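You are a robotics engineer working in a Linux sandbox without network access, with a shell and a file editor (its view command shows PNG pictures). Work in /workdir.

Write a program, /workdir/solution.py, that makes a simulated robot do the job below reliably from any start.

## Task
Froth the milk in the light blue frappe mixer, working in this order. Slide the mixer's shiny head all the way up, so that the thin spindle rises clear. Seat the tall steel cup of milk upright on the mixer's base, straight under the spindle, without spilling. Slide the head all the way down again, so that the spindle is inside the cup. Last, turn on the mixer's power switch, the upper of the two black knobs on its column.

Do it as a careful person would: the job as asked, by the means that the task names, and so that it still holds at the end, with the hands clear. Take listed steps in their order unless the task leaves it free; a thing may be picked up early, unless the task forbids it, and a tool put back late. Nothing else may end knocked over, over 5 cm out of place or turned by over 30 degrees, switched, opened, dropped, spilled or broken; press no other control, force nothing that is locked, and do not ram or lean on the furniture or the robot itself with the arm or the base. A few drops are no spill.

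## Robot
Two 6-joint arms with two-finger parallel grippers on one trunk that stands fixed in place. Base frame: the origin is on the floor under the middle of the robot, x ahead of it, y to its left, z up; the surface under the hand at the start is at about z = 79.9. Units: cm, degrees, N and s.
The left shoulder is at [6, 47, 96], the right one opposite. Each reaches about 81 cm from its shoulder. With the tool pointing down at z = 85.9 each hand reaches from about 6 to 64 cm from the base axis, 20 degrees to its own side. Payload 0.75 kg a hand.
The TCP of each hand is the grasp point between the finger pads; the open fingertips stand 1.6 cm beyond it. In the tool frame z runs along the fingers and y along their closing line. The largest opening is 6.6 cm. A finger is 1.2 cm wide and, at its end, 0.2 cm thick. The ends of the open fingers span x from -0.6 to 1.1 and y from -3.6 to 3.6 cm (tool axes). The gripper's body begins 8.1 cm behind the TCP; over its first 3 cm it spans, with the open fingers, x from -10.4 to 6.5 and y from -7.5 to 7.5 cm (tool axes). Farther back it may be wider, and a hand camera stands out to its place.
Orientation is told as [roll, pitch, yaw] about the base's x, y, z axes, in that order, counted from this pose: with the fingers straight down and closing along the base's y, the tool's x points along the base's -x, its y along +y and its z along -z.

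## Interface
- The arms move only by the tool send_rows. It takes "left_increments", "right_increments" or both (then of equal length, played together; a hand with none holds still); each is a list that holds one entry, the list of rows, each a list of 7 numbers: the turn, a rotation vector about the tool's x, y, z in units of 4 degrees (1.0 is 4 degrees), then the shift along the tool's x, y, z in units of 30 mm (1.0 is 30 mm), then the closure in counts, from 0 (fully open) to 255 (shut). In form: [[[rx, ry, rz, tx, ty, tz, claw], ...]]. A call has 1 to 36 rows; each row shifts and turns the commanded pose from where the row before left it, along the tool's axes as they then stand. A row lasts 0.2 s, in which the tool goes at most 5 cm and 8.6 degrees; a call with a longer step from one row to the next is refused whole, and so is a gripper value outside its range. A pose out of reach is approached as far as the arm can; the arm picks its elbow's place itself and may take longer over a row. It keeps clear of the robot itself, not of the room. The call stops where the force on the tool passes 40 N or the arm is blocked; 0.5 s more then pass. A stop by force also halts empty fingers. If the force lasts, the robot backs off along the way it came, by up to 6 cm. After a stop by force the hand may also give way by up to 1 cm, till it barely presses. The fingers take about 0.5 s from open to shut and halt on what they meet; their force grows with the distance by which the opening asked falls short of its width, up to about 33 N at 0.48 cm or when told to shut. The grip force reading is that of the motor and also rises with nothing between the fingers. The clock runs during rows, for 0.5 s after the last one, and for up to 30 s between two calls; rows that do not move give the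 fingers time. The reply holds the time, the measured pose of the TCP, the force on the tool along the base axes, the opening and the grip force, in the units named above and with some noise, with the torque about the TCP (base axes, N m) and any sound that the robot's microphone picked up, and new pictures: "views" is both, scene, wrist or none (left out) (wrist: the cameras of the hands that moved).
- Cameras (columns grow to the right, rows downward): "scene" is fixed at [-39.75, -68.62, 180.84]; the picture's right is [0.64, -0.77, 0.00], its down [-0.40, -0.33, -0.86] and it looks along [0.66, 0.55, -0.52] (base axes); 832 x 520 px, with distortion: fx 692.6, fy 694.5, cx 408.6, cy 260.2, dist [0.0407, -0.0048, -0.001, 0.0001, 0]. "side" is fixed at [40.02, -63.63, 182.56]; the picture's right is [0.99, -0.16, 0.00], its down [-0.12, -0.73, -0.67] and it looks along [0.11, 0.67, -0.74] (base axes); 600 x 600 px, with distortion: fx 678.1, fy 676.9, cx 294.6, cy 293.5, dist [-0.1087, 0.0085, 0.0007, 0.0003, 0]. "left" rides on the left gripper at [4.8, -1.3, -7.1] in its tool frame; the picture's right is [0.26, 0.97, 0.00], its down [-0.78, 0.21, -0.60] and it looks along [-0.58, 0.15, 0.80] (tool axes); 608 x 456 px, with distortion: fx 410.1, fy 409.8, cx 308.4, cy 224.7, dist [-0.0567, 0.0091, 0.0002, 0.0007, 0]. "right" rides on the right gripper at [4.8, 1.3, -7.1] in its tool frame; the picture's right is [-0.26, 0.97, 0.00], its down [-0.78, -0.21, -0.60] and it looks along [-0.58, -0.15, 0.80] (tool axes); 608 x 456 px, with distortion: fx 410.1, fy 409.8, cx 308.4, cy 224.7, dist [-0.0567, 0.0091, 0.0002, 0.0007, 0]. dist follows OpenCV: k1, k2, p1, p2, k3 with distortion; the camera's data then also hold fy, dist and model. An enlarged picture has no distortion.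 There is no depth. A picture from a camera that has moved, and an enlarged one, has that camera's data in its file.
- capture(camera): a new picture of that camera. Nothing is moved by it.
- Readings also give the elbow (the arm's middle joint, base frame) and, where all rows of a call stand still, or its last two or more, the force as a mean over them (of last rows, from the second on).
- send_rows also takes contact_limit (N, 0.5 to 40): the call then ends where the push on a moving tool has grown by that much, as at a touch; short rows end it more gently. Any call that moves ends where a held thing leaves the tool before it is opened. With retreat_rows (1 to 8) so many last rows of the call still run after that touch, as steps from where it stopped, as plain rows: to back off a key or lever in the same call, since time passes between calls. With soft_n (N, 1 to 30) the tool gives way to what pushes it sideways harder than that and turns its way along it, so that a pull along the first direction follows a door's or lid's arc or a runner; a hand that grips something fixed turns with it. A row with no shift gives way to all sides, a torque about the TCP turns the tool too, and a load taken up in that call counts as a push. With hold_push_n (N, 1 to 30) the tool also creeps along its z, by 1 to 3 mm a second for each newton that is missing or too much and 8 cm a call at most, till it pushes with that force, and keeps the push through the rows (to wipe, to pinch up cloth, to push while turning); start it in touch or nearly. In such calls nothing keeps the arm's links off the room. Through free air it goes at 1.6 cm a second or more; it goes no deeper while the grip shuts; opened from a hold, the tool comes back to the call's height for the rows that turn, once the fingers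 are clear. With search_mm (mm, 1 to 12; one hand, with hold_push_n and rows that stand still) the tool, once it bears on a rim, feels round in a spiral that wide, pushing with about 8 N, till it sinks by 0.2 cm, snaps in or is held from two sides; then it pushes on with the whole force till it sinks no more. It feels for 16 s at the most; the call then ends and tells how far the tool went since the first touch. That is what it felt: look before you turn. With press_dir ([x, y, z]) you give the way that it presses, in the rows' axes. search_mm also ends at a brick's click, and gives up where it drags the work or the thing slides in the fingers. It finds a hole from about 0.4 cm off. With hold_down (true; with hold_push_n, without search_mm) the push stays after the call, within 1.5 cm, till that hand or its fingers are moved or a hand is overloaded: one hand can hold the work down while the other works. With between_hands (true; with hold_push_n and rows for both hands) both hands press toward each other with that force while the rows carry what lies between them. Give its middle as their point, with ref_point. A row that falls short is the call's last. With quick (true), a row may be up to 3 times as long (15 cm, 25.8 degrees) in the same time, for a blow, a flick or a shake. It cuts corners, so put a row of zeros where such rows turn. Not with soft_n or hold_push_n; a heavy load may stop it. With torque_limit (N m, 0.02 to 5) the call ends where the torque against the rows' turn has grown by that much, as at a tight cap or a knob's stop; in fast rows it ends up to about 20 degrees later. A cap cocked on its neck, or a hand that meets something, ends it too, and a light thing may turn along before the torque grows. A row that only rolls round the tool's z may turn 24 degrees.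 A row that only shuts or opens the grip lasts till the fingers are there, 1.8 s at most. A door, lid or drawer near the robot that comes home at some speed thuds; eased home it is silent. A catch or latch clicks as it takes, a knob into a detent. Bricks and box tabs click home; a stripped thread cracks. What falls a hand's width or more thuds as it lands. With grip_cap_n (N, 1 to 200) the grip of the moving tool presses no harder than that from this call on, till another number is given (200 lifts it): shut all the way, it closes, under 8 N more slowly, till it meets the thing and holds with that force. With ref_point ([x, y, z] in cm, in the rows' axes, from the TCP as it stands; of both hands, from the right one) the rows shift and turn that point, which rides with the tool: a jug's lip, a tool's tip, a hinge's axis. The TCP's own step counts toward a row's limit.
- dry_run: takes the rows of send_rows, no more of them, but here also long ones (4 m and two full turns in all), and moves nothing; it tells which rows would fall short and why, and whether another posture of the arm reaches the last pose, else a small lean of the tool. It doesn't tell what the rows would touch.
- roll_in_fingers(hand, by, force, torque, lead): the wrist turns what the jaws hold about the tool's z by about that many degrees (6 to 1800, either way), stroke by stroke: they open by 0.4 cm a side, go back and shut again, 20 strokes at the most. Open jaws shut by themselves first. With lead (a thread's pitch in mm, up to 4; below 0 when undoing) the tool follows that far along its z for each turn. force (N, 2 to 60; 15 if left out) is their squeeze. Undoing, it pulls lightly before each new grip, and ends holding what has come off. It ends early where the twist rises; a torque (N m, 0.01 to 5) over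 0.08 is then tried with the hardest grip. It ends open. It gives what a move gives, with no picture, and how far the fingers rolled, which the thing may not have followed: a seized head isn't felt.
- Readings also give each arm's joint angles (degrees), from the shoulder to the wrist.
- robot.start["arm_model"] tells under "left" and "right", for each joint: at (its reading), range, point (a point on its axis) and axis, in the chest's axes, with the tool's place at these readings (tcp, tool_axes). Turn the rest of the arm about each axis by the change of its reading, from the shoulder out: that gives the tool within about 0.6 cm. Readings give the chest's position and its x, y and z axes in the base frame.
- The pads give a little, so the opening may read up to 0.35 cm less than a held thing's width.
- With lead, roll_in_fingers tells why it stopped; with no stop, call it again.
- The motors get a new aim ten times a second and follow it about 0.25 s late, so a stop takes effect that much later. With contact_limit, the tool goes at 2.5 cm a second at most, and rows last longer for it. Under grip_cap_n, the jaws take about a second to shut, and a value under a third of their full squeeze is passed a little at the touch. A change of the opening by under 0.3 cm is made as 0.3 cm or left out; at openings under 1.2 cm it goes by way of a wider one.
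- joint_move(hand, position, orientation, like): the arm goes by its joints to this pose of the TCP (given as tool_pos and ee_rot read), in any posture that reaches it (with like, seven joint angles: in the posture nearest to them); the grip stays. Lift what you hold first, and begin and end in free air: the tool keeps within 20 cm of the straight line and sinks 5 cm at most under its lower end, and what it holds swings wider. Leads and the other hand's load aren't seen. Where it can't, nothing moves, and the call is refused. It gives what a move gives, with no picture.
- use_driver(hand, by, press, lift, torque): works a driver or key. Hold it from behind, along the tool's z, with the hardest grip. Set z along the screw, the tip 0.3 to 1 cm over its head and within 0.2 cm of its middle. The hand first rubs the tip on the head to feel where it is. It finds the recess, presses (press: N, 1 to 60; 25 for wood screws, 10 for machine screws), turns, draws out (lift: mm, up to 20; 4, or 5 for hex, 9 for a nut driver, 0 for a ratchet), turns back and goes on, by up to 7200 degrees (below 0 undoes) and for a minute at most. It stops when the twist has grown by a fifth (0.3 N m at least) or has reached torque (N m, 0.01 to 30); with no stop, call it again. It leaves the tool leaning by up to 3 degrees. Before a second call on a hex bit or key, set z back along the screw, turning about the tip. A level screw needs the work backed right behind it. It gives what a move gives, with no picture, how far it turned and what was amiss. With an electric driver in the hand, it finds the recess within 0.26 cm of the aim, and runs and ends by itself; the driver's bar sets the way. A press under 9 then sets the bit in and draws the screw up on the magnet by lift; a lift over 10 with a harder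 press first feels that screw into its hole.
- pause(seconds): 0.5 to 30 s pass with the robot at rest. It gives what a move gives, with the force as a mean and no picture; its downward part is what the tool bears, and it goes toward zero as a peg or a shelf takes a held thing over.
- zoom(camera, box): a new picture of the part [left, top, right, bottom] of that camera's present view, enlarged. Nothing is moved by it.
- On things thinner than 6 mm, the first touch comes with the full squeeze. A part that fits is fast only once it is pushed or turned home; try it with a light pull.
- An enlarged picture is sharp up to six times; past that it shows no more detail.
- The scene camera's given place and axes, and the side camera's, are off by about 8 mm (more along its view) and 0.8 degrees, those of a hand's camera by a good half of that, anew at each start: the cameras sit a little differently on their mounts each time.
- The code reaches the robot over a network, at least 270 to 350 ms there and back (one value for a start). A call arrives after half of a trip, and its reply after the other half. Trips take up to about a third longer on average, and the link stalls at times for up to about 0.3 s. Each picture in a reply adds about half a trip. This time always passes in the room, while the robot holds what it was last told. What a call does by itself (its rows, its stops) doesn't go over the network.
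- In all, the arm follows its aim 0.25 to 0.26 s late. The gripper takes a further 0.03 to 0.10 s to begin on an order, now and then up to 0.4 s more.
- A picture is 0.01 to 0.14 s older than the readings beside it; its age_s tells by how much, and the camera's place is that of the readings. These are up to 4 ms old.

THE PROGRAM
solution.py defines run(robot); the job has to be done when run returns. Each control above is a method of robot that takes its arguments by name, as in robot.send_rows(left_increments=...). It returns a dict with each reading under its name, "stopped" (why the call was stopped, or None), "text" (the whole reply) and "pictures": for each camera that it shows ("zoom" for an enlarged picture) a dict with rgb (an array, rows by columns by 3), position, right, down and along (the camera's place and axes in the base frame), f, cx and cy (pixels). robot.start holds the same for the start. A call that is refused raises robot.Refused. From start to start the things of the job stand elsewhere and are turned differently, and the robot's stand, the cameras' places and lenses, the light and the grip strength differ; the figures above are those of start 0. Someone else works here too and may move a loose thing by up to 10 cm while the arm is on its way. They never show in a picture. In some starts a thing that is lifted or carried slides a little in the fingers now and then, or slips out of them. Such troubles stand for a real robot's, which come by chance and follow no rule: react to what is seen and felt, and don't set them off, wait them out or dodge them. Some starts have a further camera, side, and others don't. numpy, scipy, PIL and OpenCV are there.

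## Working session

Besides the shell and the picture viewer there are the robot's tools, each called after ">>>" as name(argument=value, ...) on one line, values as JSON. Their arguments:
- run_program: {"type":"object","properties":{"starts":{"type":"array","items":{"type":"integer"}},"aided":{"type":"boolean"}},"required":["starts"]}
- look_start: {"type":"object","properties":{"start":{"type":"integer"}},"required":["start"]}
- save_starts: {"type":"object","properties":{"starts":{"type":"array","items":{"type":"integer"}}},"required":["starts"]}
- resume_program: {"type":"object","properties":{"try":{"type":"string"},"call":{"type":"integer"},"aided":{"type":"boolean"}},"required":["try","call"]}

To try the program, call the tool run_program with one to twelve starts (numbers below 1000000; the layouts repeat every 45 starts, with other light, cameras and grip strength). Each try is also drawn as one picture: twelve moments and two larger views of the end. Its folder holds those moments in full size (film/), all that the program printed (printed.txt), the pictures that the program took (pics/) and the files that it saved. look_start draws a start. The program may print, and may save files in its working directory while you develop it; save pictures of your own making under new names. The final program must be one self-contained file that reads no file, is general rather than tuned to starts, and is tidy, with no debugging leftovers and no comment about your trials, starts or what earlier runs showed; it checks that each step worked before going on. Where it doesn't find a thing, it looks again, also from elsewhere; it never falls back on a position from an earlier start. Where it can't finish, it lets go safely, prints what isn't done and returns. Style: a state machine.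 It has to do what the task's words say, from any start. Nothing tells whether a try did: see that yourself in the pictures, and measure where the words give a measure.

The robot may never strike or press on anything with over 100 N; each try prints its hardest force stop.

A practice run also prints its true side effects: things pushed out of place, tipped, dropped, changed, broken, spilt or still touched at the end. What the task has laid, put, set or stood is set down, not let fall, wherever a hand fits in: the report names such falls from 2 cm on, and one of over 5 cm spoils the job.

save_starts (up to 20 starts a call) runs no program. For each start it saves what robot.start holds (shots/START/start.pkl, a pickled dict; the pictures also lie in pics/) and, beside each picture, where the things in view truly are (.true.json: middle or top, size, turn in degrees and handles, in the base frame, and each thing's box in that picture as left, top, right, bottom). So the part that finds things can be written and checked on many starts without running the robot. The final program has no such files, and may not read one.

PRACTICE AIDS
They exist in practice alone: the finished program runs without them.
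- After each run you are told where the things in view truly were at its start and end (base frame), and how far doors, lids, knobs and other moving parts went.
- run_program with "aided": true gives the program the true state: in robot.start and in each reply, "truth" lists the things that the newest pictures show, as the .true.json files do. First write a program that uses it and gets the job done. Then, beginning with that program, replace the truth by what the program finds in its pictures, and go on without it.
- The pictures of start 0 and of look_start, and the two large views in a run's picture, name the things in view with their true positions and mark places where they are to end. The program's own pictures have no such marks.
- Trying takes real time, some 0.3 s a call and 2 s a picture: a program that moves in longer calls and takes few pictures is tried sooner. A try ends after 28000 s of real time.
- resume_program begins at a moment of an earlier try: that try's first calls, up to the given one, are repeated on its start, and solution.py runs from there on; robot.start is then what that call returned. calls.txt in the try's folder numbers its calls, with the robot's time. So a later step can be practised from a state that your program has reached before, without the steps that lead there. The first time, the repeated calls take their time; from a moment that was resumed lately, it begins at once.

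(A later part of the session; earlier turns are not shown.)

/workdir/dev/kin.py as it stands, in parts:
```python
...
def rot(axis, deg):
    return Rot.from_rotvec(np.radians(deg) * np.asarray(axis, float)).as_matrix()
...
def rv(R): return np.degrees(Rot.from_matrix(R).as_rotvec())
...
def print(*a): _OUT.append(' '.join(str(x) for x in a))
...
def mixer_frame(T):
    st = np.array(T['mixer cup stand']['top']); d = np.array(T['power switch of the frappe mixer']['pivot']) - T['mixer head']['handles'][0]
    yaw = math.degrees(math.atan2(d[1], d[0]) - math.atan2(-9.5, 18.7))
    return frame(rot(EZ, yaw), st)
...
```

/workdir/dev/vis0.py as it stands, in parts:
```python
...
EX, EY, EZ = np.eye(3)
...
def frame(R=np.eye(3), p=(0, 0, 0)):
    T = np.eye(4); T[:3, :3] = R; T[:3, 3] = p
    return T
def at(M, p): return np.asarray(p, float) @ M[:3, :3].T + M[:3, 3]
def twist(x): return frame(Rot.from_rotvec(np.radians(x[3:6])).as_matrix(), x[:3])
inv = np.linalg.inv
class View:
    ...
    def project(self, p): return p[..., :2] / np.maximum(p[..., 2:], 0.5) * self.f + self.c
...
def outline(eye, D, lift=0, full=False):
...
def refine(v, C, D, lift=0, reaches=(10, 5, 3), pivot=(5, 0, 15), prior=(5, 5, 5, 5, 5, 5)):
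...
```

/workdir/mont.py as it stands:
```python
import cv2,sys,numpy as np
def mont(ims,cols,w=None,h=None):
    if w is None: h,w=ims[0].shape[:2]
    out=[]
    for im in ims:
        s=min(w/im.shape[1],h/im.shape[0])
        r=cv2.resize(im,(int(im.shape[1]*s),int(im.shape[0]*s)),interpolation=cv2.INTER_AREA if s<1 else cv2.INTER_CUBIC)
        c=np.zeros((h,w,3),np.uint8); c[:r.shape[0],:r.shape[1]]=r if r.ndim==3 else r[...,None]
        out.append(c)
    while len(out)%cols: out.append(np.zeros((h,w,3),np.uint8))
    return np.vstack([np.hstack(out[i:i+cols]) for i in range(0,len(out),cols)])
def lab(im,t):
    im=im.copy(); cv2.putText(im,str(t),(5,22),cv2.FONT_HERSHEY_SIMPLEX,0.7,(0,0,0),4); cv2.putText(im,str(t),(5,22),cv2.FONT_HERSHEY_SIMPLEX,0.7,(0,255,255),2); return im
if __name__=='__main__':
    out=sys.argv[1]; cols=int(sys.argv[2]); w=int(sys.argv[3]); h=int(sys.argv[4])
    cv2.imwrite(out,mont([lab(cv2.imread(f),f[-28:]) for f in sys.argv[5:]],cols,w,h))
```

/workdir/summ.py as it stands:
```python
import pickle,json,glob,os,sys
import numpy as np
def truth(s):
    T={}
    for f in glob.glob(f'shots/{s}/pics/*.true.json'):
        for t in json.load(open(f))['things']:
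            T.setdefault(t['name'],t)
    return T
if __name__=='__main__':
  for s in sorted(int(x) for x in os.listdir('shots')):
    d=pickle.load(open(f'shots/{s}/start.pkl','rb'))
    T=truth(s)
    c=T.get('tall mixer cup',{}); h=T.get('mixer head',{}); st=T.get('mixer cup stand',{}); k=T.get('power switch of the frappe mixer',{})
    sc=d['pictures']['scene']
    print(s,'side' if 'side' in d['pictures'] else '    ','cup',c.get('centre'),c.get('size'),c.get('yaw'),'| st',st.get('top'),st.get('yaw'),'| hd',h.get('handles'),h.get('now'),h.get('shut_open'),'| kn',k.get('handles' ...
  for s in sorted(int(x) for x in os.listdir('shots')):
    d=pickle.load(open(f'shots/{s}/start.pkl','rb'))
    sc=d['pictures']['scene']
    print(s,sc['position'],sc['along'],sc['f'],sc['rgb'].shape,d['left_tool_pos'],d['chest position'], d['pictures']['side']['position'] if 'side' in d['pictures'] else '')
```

```bash
cd /workdir; cat > an10.py <<'E'
import sys,pickle,time,copy; sys.path.insert(0,'dev')
from kin import read_pose, rv, joints, fk, ik_near, rot
from vis0 import *
from scipy.optimize import minimize
from scipy.linalg import block_diag
np.set_printoptions(suppress=True,linewidth=200,precision=2,floatmode='fixed',sign=' ')
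data=pickle.load(open('/tmp/fits.pkl','rb'))
def links(side,q):
    s=-1 if side=='left' else 1; p=np.array([6,-47.*s,96]); out=[frame(p=p)]
    R=rot(EZ,s*q[0]); out.append(frame(R,p)); R1=R@rot(EY,q[1]+11.25); p=p+R1[:,2]*30.59; out.append(frame(R1,p))
    R=R@rot(EY,q[1]+q[2]); out.append(frame(R,p+R[:,2]*20)); p=p+R[:,2]*30; out.append(frame(R,p)); R=R@rot(EZ,s*q[3]); out.append(frame(R,p)); R=R@rot(EY,q[4]); out.append(frame(R,p)); out.append(frame(R,p+R[:,2]*7)); R=R@rot(EZ,s*q[5]); out.append(frame(R,p+R[:,2]*7)); out.append(frame(R,p+R[:,2]*20)); out.append(frame(p=p+R[:,2]*20)); out.append(frame(p=p))
    return out
names=['base','waist','elbow','fore20','wristF','wristR','wristP','rollP','rollT','tcpT','tcpB','wristB','transT','transB']
for d in data:
    v,C=d['v'],d['C']; Tt=d['M']@inv(C)@inv(d['X']); T=d['T']
    d['e']=np.r_[Tt[:3,3]-T[:3,3],rv(Tt[:3,:3]@T[:3,:3].T)]
    _,info=refine(v,C,D,reaches=(3,)); P=outline(inv(C)[:3,3],D,0,True)[0][info['ok']]; n=info['n'][info['ok']]
    f=lambda x:(v.project(at(inv(frame(twist(x)[:3,:3]@Tt[:3,:3],Tt[:3,3]+x[:3])@d['X'])@d['M'],P))*n).sum(1)
    J=np.array([(f(np.eye(6)[i]*1e-3)-f(np.zeros(6)))/1e-3 for i in range(6)]).T; d['R']=inv(J.T@J)
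    Ls=links(d['side'],d['q']); p=T[:3,3]
    d['J']=np.array([np.r_[np.radians(np.cross(L[:3,k],p-L[:3,3])),L[:3,k]] for L in Ls for k in range(3)]+[np.r_[T[:3,k],0,0,0] for k in range(3)]+[np.r_[np.eye(3)[k],0,0,0] for k in range(3)]).T
G=[]
for s in (6,17,29,39):
    for side in ('right','left'):
        ds=[d for d in data if d['s']==s and d['side']==side]; G.append((np.concatenate([d['e'] for d in ds]),np.vstack([d['J'] for d in ds]),block_diag(*[d['R'] for d in ds])))
def nll(z):
    t=0; g=np.zeros(len(z))
    for e,J,R in G:
        a=np.tile([1,1,1,0,0,0],len(e)//6)
        K=(J*z[3:]**2)@J.T+R*z[0]**2+np.diag(a*z[1]**2+(1-a)*z[2]**2)+1e-5*np.eye(len(e)); Ki=inv(K); al=Ki@e; t+=.5*e@al+.5*np.linalg.slogdet(K)[1]
        W=Ki-np.outer(al,al); g+=z*np.r_[(W*R).sum(),np.diag(W)@a,np.diag(W)@(1-a),((W@J)*J).sum(0)]
    return t,g
r=minimize(nll,np.r_[2,.1,.2,np.full(42,.5)],jac=True,method='L-BFGS-B'); print(r.fun,r.x[:3])
for n,x in zip(names,abs(r.x[3:]).reshape(-1,3)): print(n,x)
print(np.sqrt(np.diag(data[0]['R'])),np.sqrt(np.diag(data[13]['R'])))
E
python3 an10.py
```

```text
-290.2165695601537 [ 2.43 -0.00  0.18]
base [ 0.00  0.00  0.61]
waist [ 0.56  0.00  0.61]
elbow [ 0.00  0.07  0.00]
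fore20 [ 0.00  0.00  1.39]
wristF [ 0.00  0.45  1.39]
wristR [ 0.00  1.07  1.39]
wristP [ 0.00  1.07  1.33]
rollP [ 0.00  0.00  1.33]
rollT [ 0.00  0.30  1.33]
tcpT [ 0.16  0.00  1.33]
tcpB [ 0.00  0.00  0.00]
wristB [ 0.00  0.00  0.59]
transT [ 0.00  0.00  0.26]
transB [ 0.66  0.44  0.00]
[ 0.12  0.12  0.16  0.11  0.18  0.16] [ 0.18  0.17  0.38  0.21  0.33  0.24]
```

```bash
cd /workdir; python3 - <<'E'
import pickle,cv2
from mont import *
ims=[];zs=[]
for s in (6,17,29,39):
    L=pickle.load(open(f'runs/012_start{s}/log.pkl','rb'))
    for i,e in enumerate(L):
        if e['tag']=='c': ims.append(lab(e['r']['pictures'][e['side']]['rgb'][::-1,::-1,::-1],f'{s}:{i}{e["side"][0]}'))
        if i in (3,): zs.append(lab(e['r']['pictures']['zoom']['rgb'][...,::-1],f'{s}:{i}'))
print(len(ims))
cv2.imwrite('v/a.jpg',mont(ims[:16]+zs,5,400,300))
E
```

```text
24
```

View /workdir/v/a.jpg

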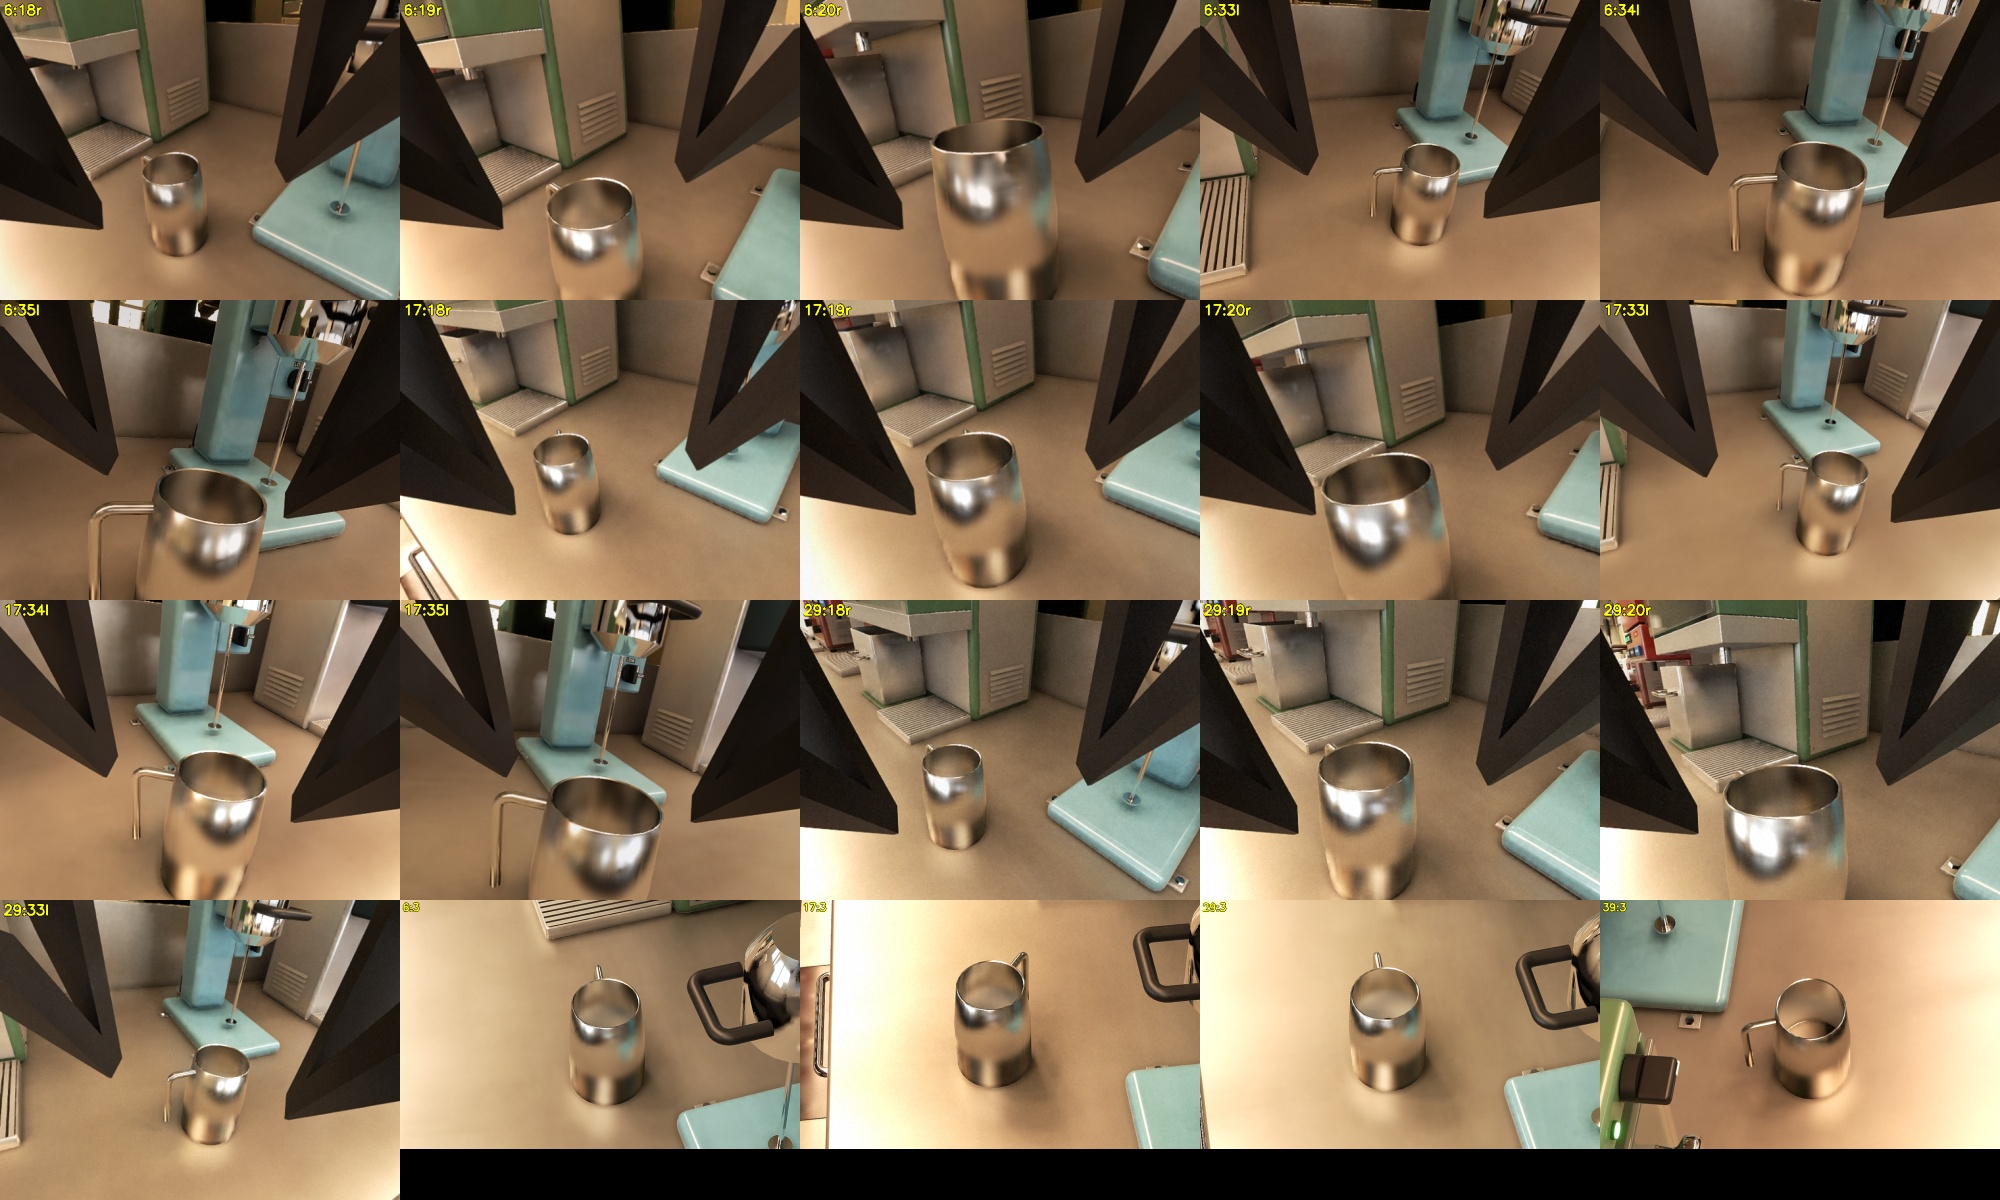

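```bash
cd /workdir; mkdir -p src; cat > src/a_geometry.py <<'E'
"""Froth the milk in the frappe mixer: head up, cup under the spindle, head down, power on.

All places are told in the mixer's frame: the origin lies on its base under the spindle, x points
from the spindle to the column, y to the left and z up. Units are cm, degrees and N.
"""
import itertools
import math

import cv2
import numpy as np
from numpy.linalg import inv, norm
from scipy.optimize import least_squares
from scipy.spatial.transform import Rotation

# ---------------------------------------------------------------------------- geometry

EX, EY, EZ = np.eye(3)
TOOL_DOWN = np.diag([-1.0, 1.0, -1.0])


def unit(v):
    return v / np.maximum(norm(v, axis=-1, keepdims=True), 1e-9)


def turn(axis, degrees):
    return Rotation.from_rotvec(np.radians(degrees) * np.asarray(axis, float)).as_matrix()


def frame(rotation=np.eye(3), position=(0, 0, 0)):
    pose = np.eye(4)
    pose[:3, :3], pose[:3, 3] = rotation, position
    return pose


def at(pose, points):
    return np.asarray(points, float) @ pose[:3, :3].T + pose[:3, 3]


def shifted(pose, by):
    return frame(pose[:3, :3], pose[:3, 3] + by)


def backed(pose, distance):
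    """The tool pose drawn back along its fingers."""
    return shifted(pose, -distance * pose[:3, 2])


def twist(x):
    """The pose for a shift and a rotation vector."""
    return frame(turn(x[3:6], 1), x[:3])


def untwist(pose):
    return np.r_[pose[:3, 3], np.degrees(Rotation.from_matrix(pose[:3, :3]).as_rotvec())]


def heading(degrees):
    a = np.radians(degrees)
    return np.stack([np.cos(a), np.sin(a), 0 * a], -1)


def bearing(v):
    return math.degrees(math.atan2(v[1], v[0]))


def wrap(degrees):
    return (degrees + 180) % 360 - 180


def aim(yaw, pitch, roll=0.0):
    """Tool axes for fingers that point along yaw and pitch below the level."""
    return turn(EZ, yaw) @ turn(EY, pitch - 90) @ TOOL_DOWN @ turn(EZ, roll)


def ray_entry(eye, points, box):
    """Where the rays from the eye enter a box: 1 at the points, infinite for a miss."""
    ray = points - eye
    ray = np.where(abs(ray) < 1e-9, 1e-9, ray)
    a, b = (box[0] - eye) / ray, (box[1] - eye) / ray
    near, far = np.minimum(a, b).max(-1), np.maximum(a, b).min(-1)
    return np.where((near < far) & (far > 0), near, np.inf)


def grown(box, by):
    return np.array([box[0] - by, box[1] + by])


E
cat > src/b_shapes.py <<'E'
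# ---------------------------------------------------------------------------- shapes

BASE = np.array([[-8.1, -8.5, -3.0], [18.0, 8.5, 0.0]])
COLUMN = np.array([[9.0, -4.5, -1.0], [17.0, 4.5, 47.0]])
PANEL = np.array([[10.0, -12.95, 12.0], [16.0, -4.7, 26.0]])
DISPLAY = np.array([[8.9, -3.4, 42.5], [8.9, 3.4, 45.5]])
HEAD = np.array([[-5.0, -5.0, 18.5], [5.0, 5.0, 30.0]])
CARRIAGE = np.array([[0.0, -2.9, 20.0], [9.0, 2.9, 27.0]])
HANDLE = np.array([[-9.5, -4.3, 23.2], [-4.0, 4.3, 24.8]])
SPINDLE = np.array([[-0.6, -0.6, 1.0], [0.6, 0.6, 20.0]])
FIN = np.array([[-2.8, -0.6, -1.8], [-0.3, 0.6, 1.8]])
BAR = np.array([-8.7, 0.0, 24.0])
POWER_KNOB = np.array([9.75, -9.5, 22.5])
SPEED_KNOB = np.array([9.75, -9.0, 15.45])
LAMP = np.array([9.85, -6.5, 22.5])
HEAD_TRAVEL = 12.0
COUNTER = -3.0
COUNTER_ABOVE_FLOOR = 80.0
CUP_HEIGHT, CUP_RADIUS, RIM_RADIUS = 11.5, 4.0, 3.4
FULL_OPENING = 6.6
FINGER_CORNERS = np.array([[-1.14, 0.24, -1.5], [-0.1, -0.04, 1.52],
                           [0.91, -0.03, 1.52], [1.66, 1.9, -2.5]])
FINGER_HULLS = ([[-0.1, 0, 1.6], [0.9, 0, 1.6], [-2, 0.4, -4], [2.1, 3.1, -5], [-1, 4, -4], [-2, 0, -5]],
                [[-2.2, 0.5, -3.6], [-2.6, 8, -3.6], [2.1, 8, -4], [2.1, 3.1, -5], [-2, 0, -5]])


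def both_fingers(points, opening):
    one = np.asarray(points, float) + EY * opening / 2
    return one * [1, -1, 1], one


def finger_outline(eye):
    """Points on the open fingers' outline and their outward normals, in the tool's frame."""
    points, normals = [], []
    for sign, corners in zip((-1, 1), both_fingers(FINGER_CORNERS, FULL_OPENING)):
        for a, b, count in zip(corners, corners[1:], (12, 6, 12)):
            points.append(a + np.linspace(0.12, 0.88, count)[:, None] * (b - a))
            normals.append(sign * unit(np.cross(b - a, points[-1] - eye)))
    return np.vstack(points), np.vstack(normals)


def box_outline(eye, box, radius):
    """The silhouette of a box with rounded edges."""
    core = grown(box, -radius)
    points, normals = [np.zeros((0, 3))], [np.zeros((0, 3))]
    for k, a, b in itertools.product(range(3), (0, 1), (0, 1)):
        i, j = (k + 1) % 3, (k + 2) % 3
        edge = np.zeros((int(core[1, k] - core[0, k]) + 1, 3))
        edge[:, i], edge[:, j], edge[:, k] = core[a, i], core[b, j], np.linspace(*core[:, k], len(edge))
        normal = unit(np.cross(np.eye(3)[k], edge[0] - eye))
        outward = normal[[i, j]] * [2 * a - 1, 2 * b - 1]
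        if outward.prod() > 0:
            normal *= np.sign(outward[0])
            points.append(edge + radius * normal)
            normals.append(np.tile(normal, (len(edge), 1)))
    return np.vstack(points), np.vstack(normals)


def mark_outline(eye):
    """The edges of the dark knobs, lamp and display, with normals that point into them."""
    points, inward = [], []
    for centre, radius, count in ((POWER_KNOB, 1.7, 16), (SPEED_KNOB, 1.7, 16), (LAMP, 0.48, 6)):
        ring = np.roll(heading(np.arange(count) * 360 / count), 1, -1)
        points.append(centre + radius * ring)
        inward.append(-ring)
    for k, a in itertools.product((1, 2), (0, 1)):
        points.append(np.linspace(*DISPLAY, 6)[1:-1])
        points[-1][:, k] = DISPLAY[a, k]
        inward.append(np.tile((1 - 2 * a) * np.eye(3)[k], (4, 1)))
    points, inward = np.vstack(points), np.vstack(inward)
    normals = unit(np.cross(np.cross(EX, inward), points - eye))
    return points, normals * np.sign((normals * inward).sum(-1, keepdims=True))


def head_boxes(lift):
    return [box + EZ * lift for box in (HEAD, CARRIAGE, HANDLE, SPINDLE)]


def cup_box(foot):
    return foot + np.array([[-CUP_RADIUS, -CUP_RADIUS, 0], [CUP_RADIUS, CUP_RADIUS, CUP_HEIGHT]])


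def mixer_outline(eye, screens):
    """Where the eye sees the light blue paint end, leaving out what the screens (boxes) hide."""
    bodies = (BASE, COLUMN, PANEL)
    screens = [*screens, FIN + POWER_KNOB, FIN + SPEED_KNOB]
    parts = [box_outline(eye, box, radius) for box, radius in zip(bodies, (1.5, 1.5, 0.6))]
    kept = []
    for own, (points, normals) in zip((*bodies, None), (*parts, mark_outline(eye))):
        seen = np.all([ray_entry(eye, points, box) > 1 for box in screens], axis=0)
        for box in bodies:
            if box is not own:
                entry = ray_entry(eye, points + 0.3 * normals, grown(box, -0.15))
                seen &= entry > 0.98 if own is None else np.isinf(entry)
        kept.append(np.c_[points, normals][seen])
    return np.hsplit(np.vstack(kept), 2)


E
cat > src/c_vision.py <<'E'
# ---------------------------------------------------------------------------- seeing

def blur(image, sigma):
    return cv2.GaussianBlur(image, (0, 0), sigma)


def sample(image, pixels):
    grid = pixels.reshape(-1, pixels.shape[-2], 2).astype(np.float32)
    values = cv2.remap(image, np.clip(grid, -9, 9999), None, cv2.INTER_LINEAR)
    return values.reshape(pixels.shape[:-1] + image.shape[2:])


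class View:
    """An undistorted picture. Its pose is the camera's place, at first in the robot's base frame."""

    def __init__(self, picture):
        self.focal = np.array([picture["f"], picture.get("fy", picture["f"])], float)
        self.centre = np.array([picture["cx"], picture["cy"]], float)
        rgb = np.asarray(picture["rgb"], np.float32)
        self.size = rgb.shape[1::-1]
        if picture.get("dist") is not None:
            lens = np.vstack([np.c_[np.diag(self.focal), self.centre], EZ])
            maps = cv2.initUndistortRectifyMap(lens, np.array(picture["dist"], float), None, lens,
                                               self.size, cv2.CV_32FC1)
            rgb = cv2.remap(rgb, *maps, cv2.INTER_LINEAR, borderMode=cv2.BORDER_REPLICATE)
        self.rgb = blur(rgb, 0.7)
        axes = np.c_[picture["right"], picture["down"], picture["along"]]
        self.pose = frame(Rotation.from_matrix(axes).as_matrix(), picture["position"])
        self.free = np.ones(rgb.shape[:2], np.float32)

    @property
    def eye(self):
        return self.pose[:3, 3]

    def project(self, points, pose=None):
        pose = self.pose if pose is None else pose
        local = (points - pose[:3, 3]) @ pose[:3, :3]
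        return local[..., :2] / np.maximum(local[..., 2:], 0.3) * self.focal + self.centre

    def across(self, normals):
        """The normals in the picture of planes through the eye."""
        return unit((normals @ self.pose[:3, :3])[..., :2])

    def pixels_per_cm(self, point):
        return self.focal[0] / norm(point - self.eye)

    def on_level(self, pixel, height):
        ray = self.pose[:3, :3] @ np.r_[(pixel - self.centre) / self.focal, 1]
        return self.eye + ray * (height - self.eye[2]) / min(ray[2], -0.05)

    def mask_fingers(self, mount, opening):
        mask = np.zeros(self.free.shape, np.uint8)
        for hull in FINGER_HULLS:
            for corners in both_fingers(hull, opening):
                cv2.fillConvexPoly(mask, cv2.convexHull(self.project(corners, mount).astype(np.int32)), 1)
        self.free = 1 - cv2.dilate(mask, np.ones((7, 7), np.uint8)).astype(np.float32)

    def paint(self):
        """How surely each pixel is light blue, and a linear shade that places its edges."""
        red, green, blue = cv2.split(self.rgb)
        cyan = (green + blue) / 2
        hue = np.log((cyan + 20) / (red + 20))
        level = np.clip(0.5 + hue / 0.24, 0, 1) * np.clip((blue - 25) / 40, 0, 1)
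        return level * np.clip((blue / (green + 1) - 0.7) / 0.12, 0, 1), 1.1 * cyan - red

    def darkness(self):
        return np.clip((130 - self.rgb.max(-1)) / 70, 0, 1), -self.rgb.mean(-1)

    def grain(self, sigma):
        """The edges' direction as a vector of twice their angle, and their energy."""
        shade = np.log(self.rgb + 30)
        gy, gx = np.gradient(shade, axis=(0, 1))
        xx, yy, xy = (blur(g.mean(-1), sigma) for g in (gx * gx, gy * gy, gx * gy))
        return np.dstack([xx - yy, 2 * xy]), xx + yy


def doubled(normals):
    x, y = normals[..., 0], normals[..., 1]
    return np.stack([x * x - y * y, 2 * x * y], -1)


def softened(residuals, scale):
    """Residuals in which outliers count for little."""
    return np.sign(residuals) * scale * np.sqrt(np.log1p((residuals / scale) ** 2))


def slide_outline(view, level, points, normals, reach):
    """The pixels of the outline once it is shifted, rolled and scaled onto the level's edges."""
    slope = np.dstack(np.gradient(blur(level, 4))[::-1]) * view.free[..., None]
    steps = np.arange(-reach, reach + 1, 4)
    shifts = np.stack(np.meshgrid(steps, steps), -1).reshape(-1, 1, 2)
    pixels, across = view.project(points), view.across(normals)
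    middle = np.clip(pixels, 0, view.size).mean(0)
    best, best_score = pixels, -np.inf
    for roll, scale in itertools.product((-6, -3, 0, 3, 6), (0.9, 0.95, 1, 1.05, 1.1)):
        tries = scale * (pixels - middle) @ turn(EZ, roll)[:2, :2] + middle + shifts
        scores = -np.einsum("ijk,jk->i", sample(slope, tries), across)
        if scores.max() > best_score:
            best, best_score = tries[scores.argmax()], scores.max()
    return best


def peaks(offsets, strength):
    """The index and the interpolated offset of each row's maximum."""
    index = np.clip(strength.argmax(1), 1, len(offsets) - 2)
    a, b, c = (strength[np.arange(len(index)), index + k] for k in (-1, 0, 1))
    part = np.clip((c - a) / np.maximum(2 * b - a - c, 1e-9), -1, 1) / 2
    return index, offsets[index] + part * (offsets[1] - offsets[0])


def fit_outline(view, layers, outline, spread, reach):
    """Correct the view's pose till the outline lies on the edges of the layers.

    The columns of spread are the pose's likely errors, as twists in the outline's frame. Gives the
    number and share of the points that match, and the weights (information) of the fitted twist.
    """
    level, shade = layers
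    start, x = view.pose, np.zeros(spread.shape[1] + 1)

    def pose(x):
        return twist(spread @ x[:-1]) @ start

    points, normals = outline(view.eye)
    near = sample(view.free, view.project(points)) > 0 if len(points) else np.zeros(0, bool)
    if near.sum() < 15:
        return 0, 0.0, None
    if reach:
        slid = slide_outline(view, level, points, normals, reach)[near]
        x = least_squares(lambda x: np.r_[(view.project(points[near], pose(x)) - slid).ravel() / 20, x], x).x
        view.pose = pose(x)
    for width in (10, 6, 3):
        points, normals = outline(view.eye)
        offsets = np.arange(-width - 2, width + 2.1, 0.5)
        pixels, across = view.project(points), view.across(normals)
        lines = pixels[:, None] + offsets[:, None] * across[:, None]
        levels, shades = sample(level, lines), sample(shade, lines)
        drop = levels[:, :-8] - levels[:, 8:]
        steep = np.maximum(shades[:, 3:-5] - shades[:, 5:-3], 0)
        index, offset = peaks(offsets[4:-4], steep * np.clip(drop, 0, 0.6))
        visible = sample(view.free, lines).min(1) > 0.99
        found = visible & (drop[np.arange(len(index)), index] > 0.25)
        edges, points, across = (pixels + offset[:, None] * across)[found], points[found], across[found]

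        def misses(camera):
            return ((view.project(points, camera) - edges) * across).sum(1)

        x = least_squares(lambda x: np.r_[softened(misses(pose(x)) + x[-1] / 2, width / 4), x], x).x
        view.pose = pose(x)
    rest = misses(view.pose)
    good = abs(rest + x[-1] / 2) < 1.3
    slopes = np.array([(misses(twist(step) @ view.pose) - rest)[good] for step in np.eye(6) / 100]) * 100
    return good.sum(), good.sum() / max(visible.sum(), 1), slopes @ slopes.T / 6


def find_mount(picture, side):
    """The hand camera's true pose in the tool's frame, from where it sees the open fingers."""
    sign = 1 if side == "right" else -1
    view = View(picture)
    view.pose = frame(turn(EZ, 90 + sign * 14.85) @ turn(EX, -36.65), (4.8, sign * 1.3, -7.1))
    spread = np.kron(np.eye(2), view.pose[:3, :3]) * [0.3, 0.3, 0.5, 0.2, 0.2, 0.2]
    _, share, _ = fit_outline(view, view.darkness(), finger_outline, spread, 48)
    return view.pose, share


def fit_mixer(view, mixer, reach):
    """Improve a guess of the mixer's pose in the base frame; gives the points that match, and it."""
    camera, view.pose = view.pose, inv(mixer) @ view.pose
    count, share, _ = fit_outline(view, view.paint(), lambda eye: mixer_outline(eye, head_boxes(0)),
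                                  np.diag([12, 12, 0.7, 0.3, 0.3, 8]), reach)
    mixer, view.pose = camera @ inv(view.pose), camera
    return count if share > 0.4 else 0, mixer


def find_mixer(view):
    """The mixer's pose in the base frame, tried at each large light blue patch, or None."""
    mask = (blur(view.paint()[0], 2) > 0.6).astype(np.uint8)
    _, _, stats, centres = cv2.connectedComponentsWithStats(cv2.dilate(mask, np.ones((7, 7), np.uint8)))
    height = COUNTER_ABOVE_FLOOR - COUNTER
    places = [view.on_level(centres[k], height + 17) - [9, 0, 17]
              for k in 1 + np.argsort(-stats[1:, cv2.CC_STAT_AREA])[:8]]
    best, most = None, 60
    for place in [p for p in places if 20 < p[0] < 120 and abs(p[1]) < 110][:3]:
        for yaw in (0, -20, 20):
            _, mixer = fit_mixer(view, frame(turn(EZ, yaw), place), 80)
            count, mixer = fit_mixer(view, upright(mixer, height), 12)
            if count > most:
                best, most = mixer, count
            if most > 130:
                return best
    return best


def upright(pose, height):
    return frame(turn(EZ, bearing(pose[:, 0])), (*pose[:2, 3], height))


def cup_outline(eye, feet):
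    """Points and tangents for cups that stand at these feet: the rim (32), foot and sides."""
    facing = np.degrees(np.arctan2(eye[1] - feet[:, 1], eye[0] - feet[:, 0]))[:, None]
    angle = facing + np.r_[np.arange(32) * 11.25, np.linspace(-70, 70, 9), [-85] * 4, [85] * 4]
    radius = np.r_[[RIM_RADIUS] * 32, [CUP_RADIUS] * 9, [4, 4, 3.8, 3.6] * 2]
    height = np.r_[[CUP_HEIGHT] * 32, [0.1] * 9, [1, 2.5, 8.5, 10] * 2]
    points = feet[:, None] + radius[:, None] * heading(angle) + height[:, None] * EZ
    tangents = heading(angle + 90)
    tangents[:, 41:] = EZ
    return points, tangents


def support(places):
    """The height of what a cup would stand on at these places."""
    places = np.asarray(places)[..., :2]
    return np.where(((places > BASE[0, :2]) & (places < BASE[1, :2])).all(-1), 0.0, COUNTER)


def line_scores(view, field, points, tangents):
    """How well the edges in the picture run along these tangents, from -1 to 1, and which are seen."""
    pixels = view.project(points)
    across = view.across(np.cross(tangents, points - view.eye))
    return (sample(field, pixels) * doubled(across)).sum(-1), sample(view.free, pixels)


def edge_field(view, sigma, contrast):
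    direction, energy = view.grain(sigma)
    return direction / (energy + contrast ** 2 / sigma)[..., None]


def cup_scores(view, field, feet):
    scores, seen = line_scores(view, field, *cup_outline(view.eye, feet))
    ends = np.r_[6:11, 22:27]
    rim = (scores * seen)[:, :32].sum(1) / np.maximum(seen[:, :32].sum(1), 26)
    rim_ends = (scores * seen)[:, ends].sum(1) / np.maximum(seen[:, ends].sum(1), 7)
    body = ((scores * seen)[:, 32:].sum(1) + 0.5) / (seen[:, 32:].sum(1) + 2)
    return 0.5 * rim + 0.25 * rim_ends + 0.25 * body


def fit_rim(view, foot, slack):
    """The foot of an upright cup, moved within the slack (per axis) till its rim fits the picture."""
    scale = view.pixels_per_cm(foot + EZ * CUP_HEIGHT)
    direction, _ = view.grain(np.clip(0.08 * scale, 0.8, 3))
    x = np.zeros(3)
    for width in np.maximum(np.array([0.5, 0.3, 0.2]) * scale, 2):
        points, tangents = (a[0, :32] for a in cup_outline(view.eye, foot[None]))
        pixels = view.project(points + x * slack)
        across = view.across(np.cross(tangents, points - view.eye))
        offsets = np.linspace(-width, width, 21)
        lines = pixels[:, None] + offsets[:, None] * across[:, None]
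        _, offset = peaks(offsets, (sample(direction, lines) * doubled(across)[:, None]).sum(-1))
        edges = pixels + offset[:, None] * across
        across = across * (sample(view.free, lines).min(1, keepdims=True) > 0.99)
        x = least_squares(lambda x: np.r_[softened(
            ((view.project(points + x * slack) - edges) * across).sum(1), width / 3) / 2, x], x).x
    return foot + x * slack


def find_cups(view, area, count=1):
    """The likeliest feet of the cup within an area (two corners), each with a score up to 1."""
    scale = view.pixels_per_cm(np.r_[np.mean(area, 0), CUP_HEIGHT + COUNTER])
    grid = np.stack(np.meshgrid(*(np.arange(a, b, 0.4) for a, b in zip(*area))), -1).reshape(-1, 2)
    feet = np.c_[grid, support(grid)]
    field = edge_field(view, np.clip(0.2 * scale, 1, 4), 0.03)
    scores = np.concatenate([cup_scores(view, field, part) for part in np.array_split(feet, 1 + len(feet) // 4000)])
    field = edge_field(view, np.clip(0.1 * scale, 0.8, 2.5), 0.03)
    found = []
    for _ in range(count + 2):
        foot = feet[scores.argmax()]
        scores[norm(feet - foot, axis=1) < 2.5] = -1
        foot = fit_rim(view, foot, np.array([1, 1, 0.3]))
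        found.append((cup_scores(view, field, foot[None])[0], foot))
    return sorted(found, key=lambda cup: -cup[0])[:count]


HANDLE_ANGLES = np.arange(0, 360, 3)


def handle_votes(view, foot):
    """For each of HANDLE_ANGLES, how much the picture speaks for the cup's handle pointing there."""
    radius = np.r_[np.linspace(4.2, 6.2, 8), [6.85] * 8]
    height = np.r_[[9.8] * 8, np.linspace(3.2, 8.8, 8)]
    outward = heading(HANDLE_ANGLES)[:, None]
    points = foot + radius[:, None] * outward + height[:, None] * EZ
    tangents = np.where((radius < 6.5)[:, None], outward, EZ)
    field = edge_field(view, np.clip(0.25 * view.pixels_per_cm(foot + 9 * EZ), 1, 6), 0.06)
    scores, seen = line_scores(view, field, points, tangents)
    towards_eye = points[..., None, :] + np.arange(1, 16)[:, None] * unit(view.eye - points)[..., None, :] - foot
    hidden = ((norm(towards_eye[..., :2], axis=-1) < CUP_RADIUS) & (towards_eye[..., 2] < CUP_HEIGHT)).any(-1)
    return ((scores - 0.25) * seen * ~hidden).sum(1)


E
cat > build.sh <<'E'
#!/bin/sh
cd /workdir; cat src/[a-y]_*.py > dev/main.py
if [ "$1" = final ]; then cp dev/main.py solution.py; else cat dev/main.py dev/wrap.py $1 > solution.py; fi
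E
chmod +x build.sh; touch dev/wrap.py; cat src/[a-y]_*.py > dev/main.py
cat > t1.py <<'E'
import sys,pickle,time,os; sys.path.insert(0,'dev')
from kin import mixer_frame
from main import *
from mont import *
from summ import truth
np.set_printoptions(suppress=True,linewidth=200,precision=1,floatmode='fixed',sign=' ')
cam=sys.argv[1]
for s in sorted(int(x) for x in os.listdir('shots')):
    d=pickle.load(open(f'shots/{s}/start.pkl','rb')); T=truth(s); M=mixer_frame(T)
    c=T['tall mixer cup']; cup=at(inv(M),np.array(c['centre'])+1.65*heading(c['yaw'])); ha=c['yaw']+180-bearing(M[:,0])
    v=View(d['pictures'][cam]); t=time.time(); m=find_mixer(v); t1=time.time()
    sh=min(find_mount(d['pictures'][k],k)[1] for k in ('left','right'))
    if m is None: print(s,'none'); continue
    n=fit_mixer(v,m,0)[0]
    v.pose=inv(m)@v.pose; t2=time.time(); cs=find_cups(v,np.array([[-40,-35],[22,60]]),3)
    print(s,'%.2f'%sh,n,untwist(inv(M)@m)[[0,1,2,5]],'%.1fs'%(t1-t),' '.join('%.2f/%.1f'%(a,norm((b-cup)[:2])) for a,b in cs[:2]),'h%d'%wrap(HANDLE_ANGLES[handle_votes(v,cs[0][1]).argmax()]-ha))
E
python3 t1.py scene
```

```text
0 0.94 179 [ 1.2  0.6 -0.1  0.6] 0.2s 0.63/0.2 0.40/42.1 h-3
1 0.96 167 [-0.1  3.6  0.9  0.0] 0.2s 0.41/0.7 0.40/22.1 h4
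2 0.95 163 [ 1.0  0.8  0.0  0.7] 0.2s 0.49/0.2 0.42/59.7 h-158
3 0.93 181 [-0.5  1.6  1.5  0.3] 0.2s 0.37/21.5 0.36/32.4 h71
4 0.98 167 [-1.0  0.0  0.1 -0.5] 0.2s 0.58/0.1 0.40/43.6 h-132
5 0.98 138 [ 2.4 -1.1 -0.8 -0.0] 0.2s 0.61/0.4 0.41/31.8 h175
6 0.96 148 [ 0.4 -0.8 -0.7 -0.2] 0.2s 0.59/0.2 0.46/11.7 h1
7 0.95 149 [-2.0  1.9 -0.6  0.4] 0.2s 0.70/0.4 0.39/18.9 h1
8 0.94 148 [-0.3  1.1 -1.0 -0.4] 0.2s 0.61/0.4 0.47/9.9 h-2
9 0.97 168 [-0.9 -1.3 -0.9 -0.5] 0.2s 0.43/0.5 0.39/51.1 h3
10 0.93 143 [ 0.0  0.1 -0.9  0.1] 0.2s 0.43/0.1 0.41/17.4 h9
11 0.96 150 [ 0.6 -0.8 -0.2 -1.3] 0.2s 0.67/0.5 0.44/35.9 h-2
12 0.97 183 [-0.9 -0.4 -0.4 -0.5] 0.2s 0.44/0.1 0.42/18.8 h62
13 0.98 157 [-0.3 -0.6 -0.3  0.4] 0.2s 0.62/0.2 0.48/19.9 h-2
14 0.96 150 [ 0.8 -2.2  1.6 -0.6] 0.2s 0.69/0.5 0.50/21.7 h1
15 0.97 190 [-1.9 -0.3  0.1  0.9] 0.2s 0.49/0.3 0.39/26.0 h2
16 0.92 141 [ 0.1  2.3  0.4 -0.1] 0.2s 0.42/41.6 0.40/0.3 h60
17 0.93 133 [-0.8  0.8  0.5 -0.0] 0.2s 0.69/0.2 0.47/34.6 h-5
18 0.98 136 [ 1.2 -1.0  0.1 -0.0] 0.2s 0.66/0.3 0.44/27.4 h-2
19 0.96 183 [ 0.4 -1.6  0.5 -0.3] 0.2s 0.50/0.1 0.45/34.9 h2
20 0.97 171 [-2.0 -1.3 -1.4 -0.5] 0.2s 0.58/0.2 0.46/36.9 h-5
21 0.95 185 [-1.0  0.4  0.7 -0.6] 0.2s 0.45/17.6 0.42/26.0 h55
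22 0.95 147 [-1.1 -0.4  0.6 -0.9] 0.2s 0.46/56.6 0.42/6.8 h160
23 0.98 135 [ 0.0 -2.3 -1.7 -0.1] 0.2s 0.67/0.3 0.54/25.9 h1
24 0.96 71 [-2.1  0.9  0.5  0.2] 1.8s 0.79/0.2 0.42/22.7 h0
25 0.98 167 [-0.4  0.7 -0.6  0.0] 0.2s 0.54/0.2 0.34/31.0 h-2
26 0.97 159 [ 2.2 -0.6 -1.3  0.5] 0.2s 0.58/0.2 0.47/57.5 h6
27 0.95 153 [ 3.1  1.2 -0.3  0.3] 0.2s 0.60/0.5 0.38/57.3 h1
28 0.97 168 [-1.0 -0.9 -1.2  0.8] 0.2s 0.45/0.3 0.41/25.3 h2
29 0.96 143 [-1.3  0.7 -0.2 -0.1] 0.2s 0.66/0.3 0.47/16.8 h0
30 0.95 179 [-0.8 -2.8 -0.0 -0.7] 0.2s 0.53/0.3 0.44/21.6 h1
31 0.98 187 [-0.6 -0.6 -0.6  0.4] 0.2s 0.64/0.1 0.38/29.3 h0
32 1.00 186 [-0.1 -0.8  1.4 -0.1] 0.2s 0.46/0.3 0.45/47.4 h-4
33 0.94 139 [ 3.3 -4.1  0.9  0.2] 0.2s 0.61/0.8 0.54/34.3 h-2
34 0.96 154 [ 2.8  0.3  0.1 -0.2] 0.2s 0.68/0.7 0.45/29.6 h-2
35 0.95 190 [-0.2  2.4 -0.5  0.3] 0.2s 0.58/0.1 0.44/57.1 h-9
36 0.98 166 [ 0.1  0.5  0.8 -0.2] 0.2s 0.56/0.1 0.45/28.0 h2
37 0.97 151 [ 0.4 -0.2  0.3 -0.6] 0.2s 0.65/0.4 0.41/18.7 h1
38 0.96 149 [ 1.3  0.3 -0.3 -0.2] 0.2s 0.48/0.2 0.43/44.5 h-111
39 0.97 141 [-1.0  0.3 -0.4  0.0] 0.2s 0.60/0.3 0.42/42.4 h0
40 0.93 153 [-0.1 -0.6  1.0 -0.4] 0.2s 0.62/0.3 0.42/17.5 h0
41 0.97 159 [-0.3 -1.8  1.3  0.0] 0.2s 0.63/0.1 0.44/17.0 h2
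42 0.89 175 [ 1.9  1.4  0.6 -0.5] 0.2s 0.47/0.1 0.46/33.9 h-2
43 0.98 126 [-0.4 -0.9 -1.1  0.4] 1.9s 0.69/0.3 0.45/12.1 h5
44 0.96 145 [ 0.7  0.4  0.1  0.6] 0.2s 0.73/0.2 0.44/20.1 h-4
45 0.89 151 [ 1.1  0.5 -0.3  0.8] 0.2s 0.65/0.0 0.48/27.3 h-3
46 0.96 148 [ 0.2  1.2  0.6  0.1] 0.2s 0.58/0.2 0.45/19.0 h1
63 0.92 128 [ 0.6 -0.4  0.3 -0.6] 1.7s 0.72/0.2 0.42/21.6 h-5
90 0.96 146 [ 0.3  0.2  0.1 -0.8] 0.2s 0.73/0.1 0.48/19.8 h2
1000 0.95 183 [-0.7 -0.9 -1.5 -0.4] 0.2s 0.54/0.2 0.43/25.8 h-2
```

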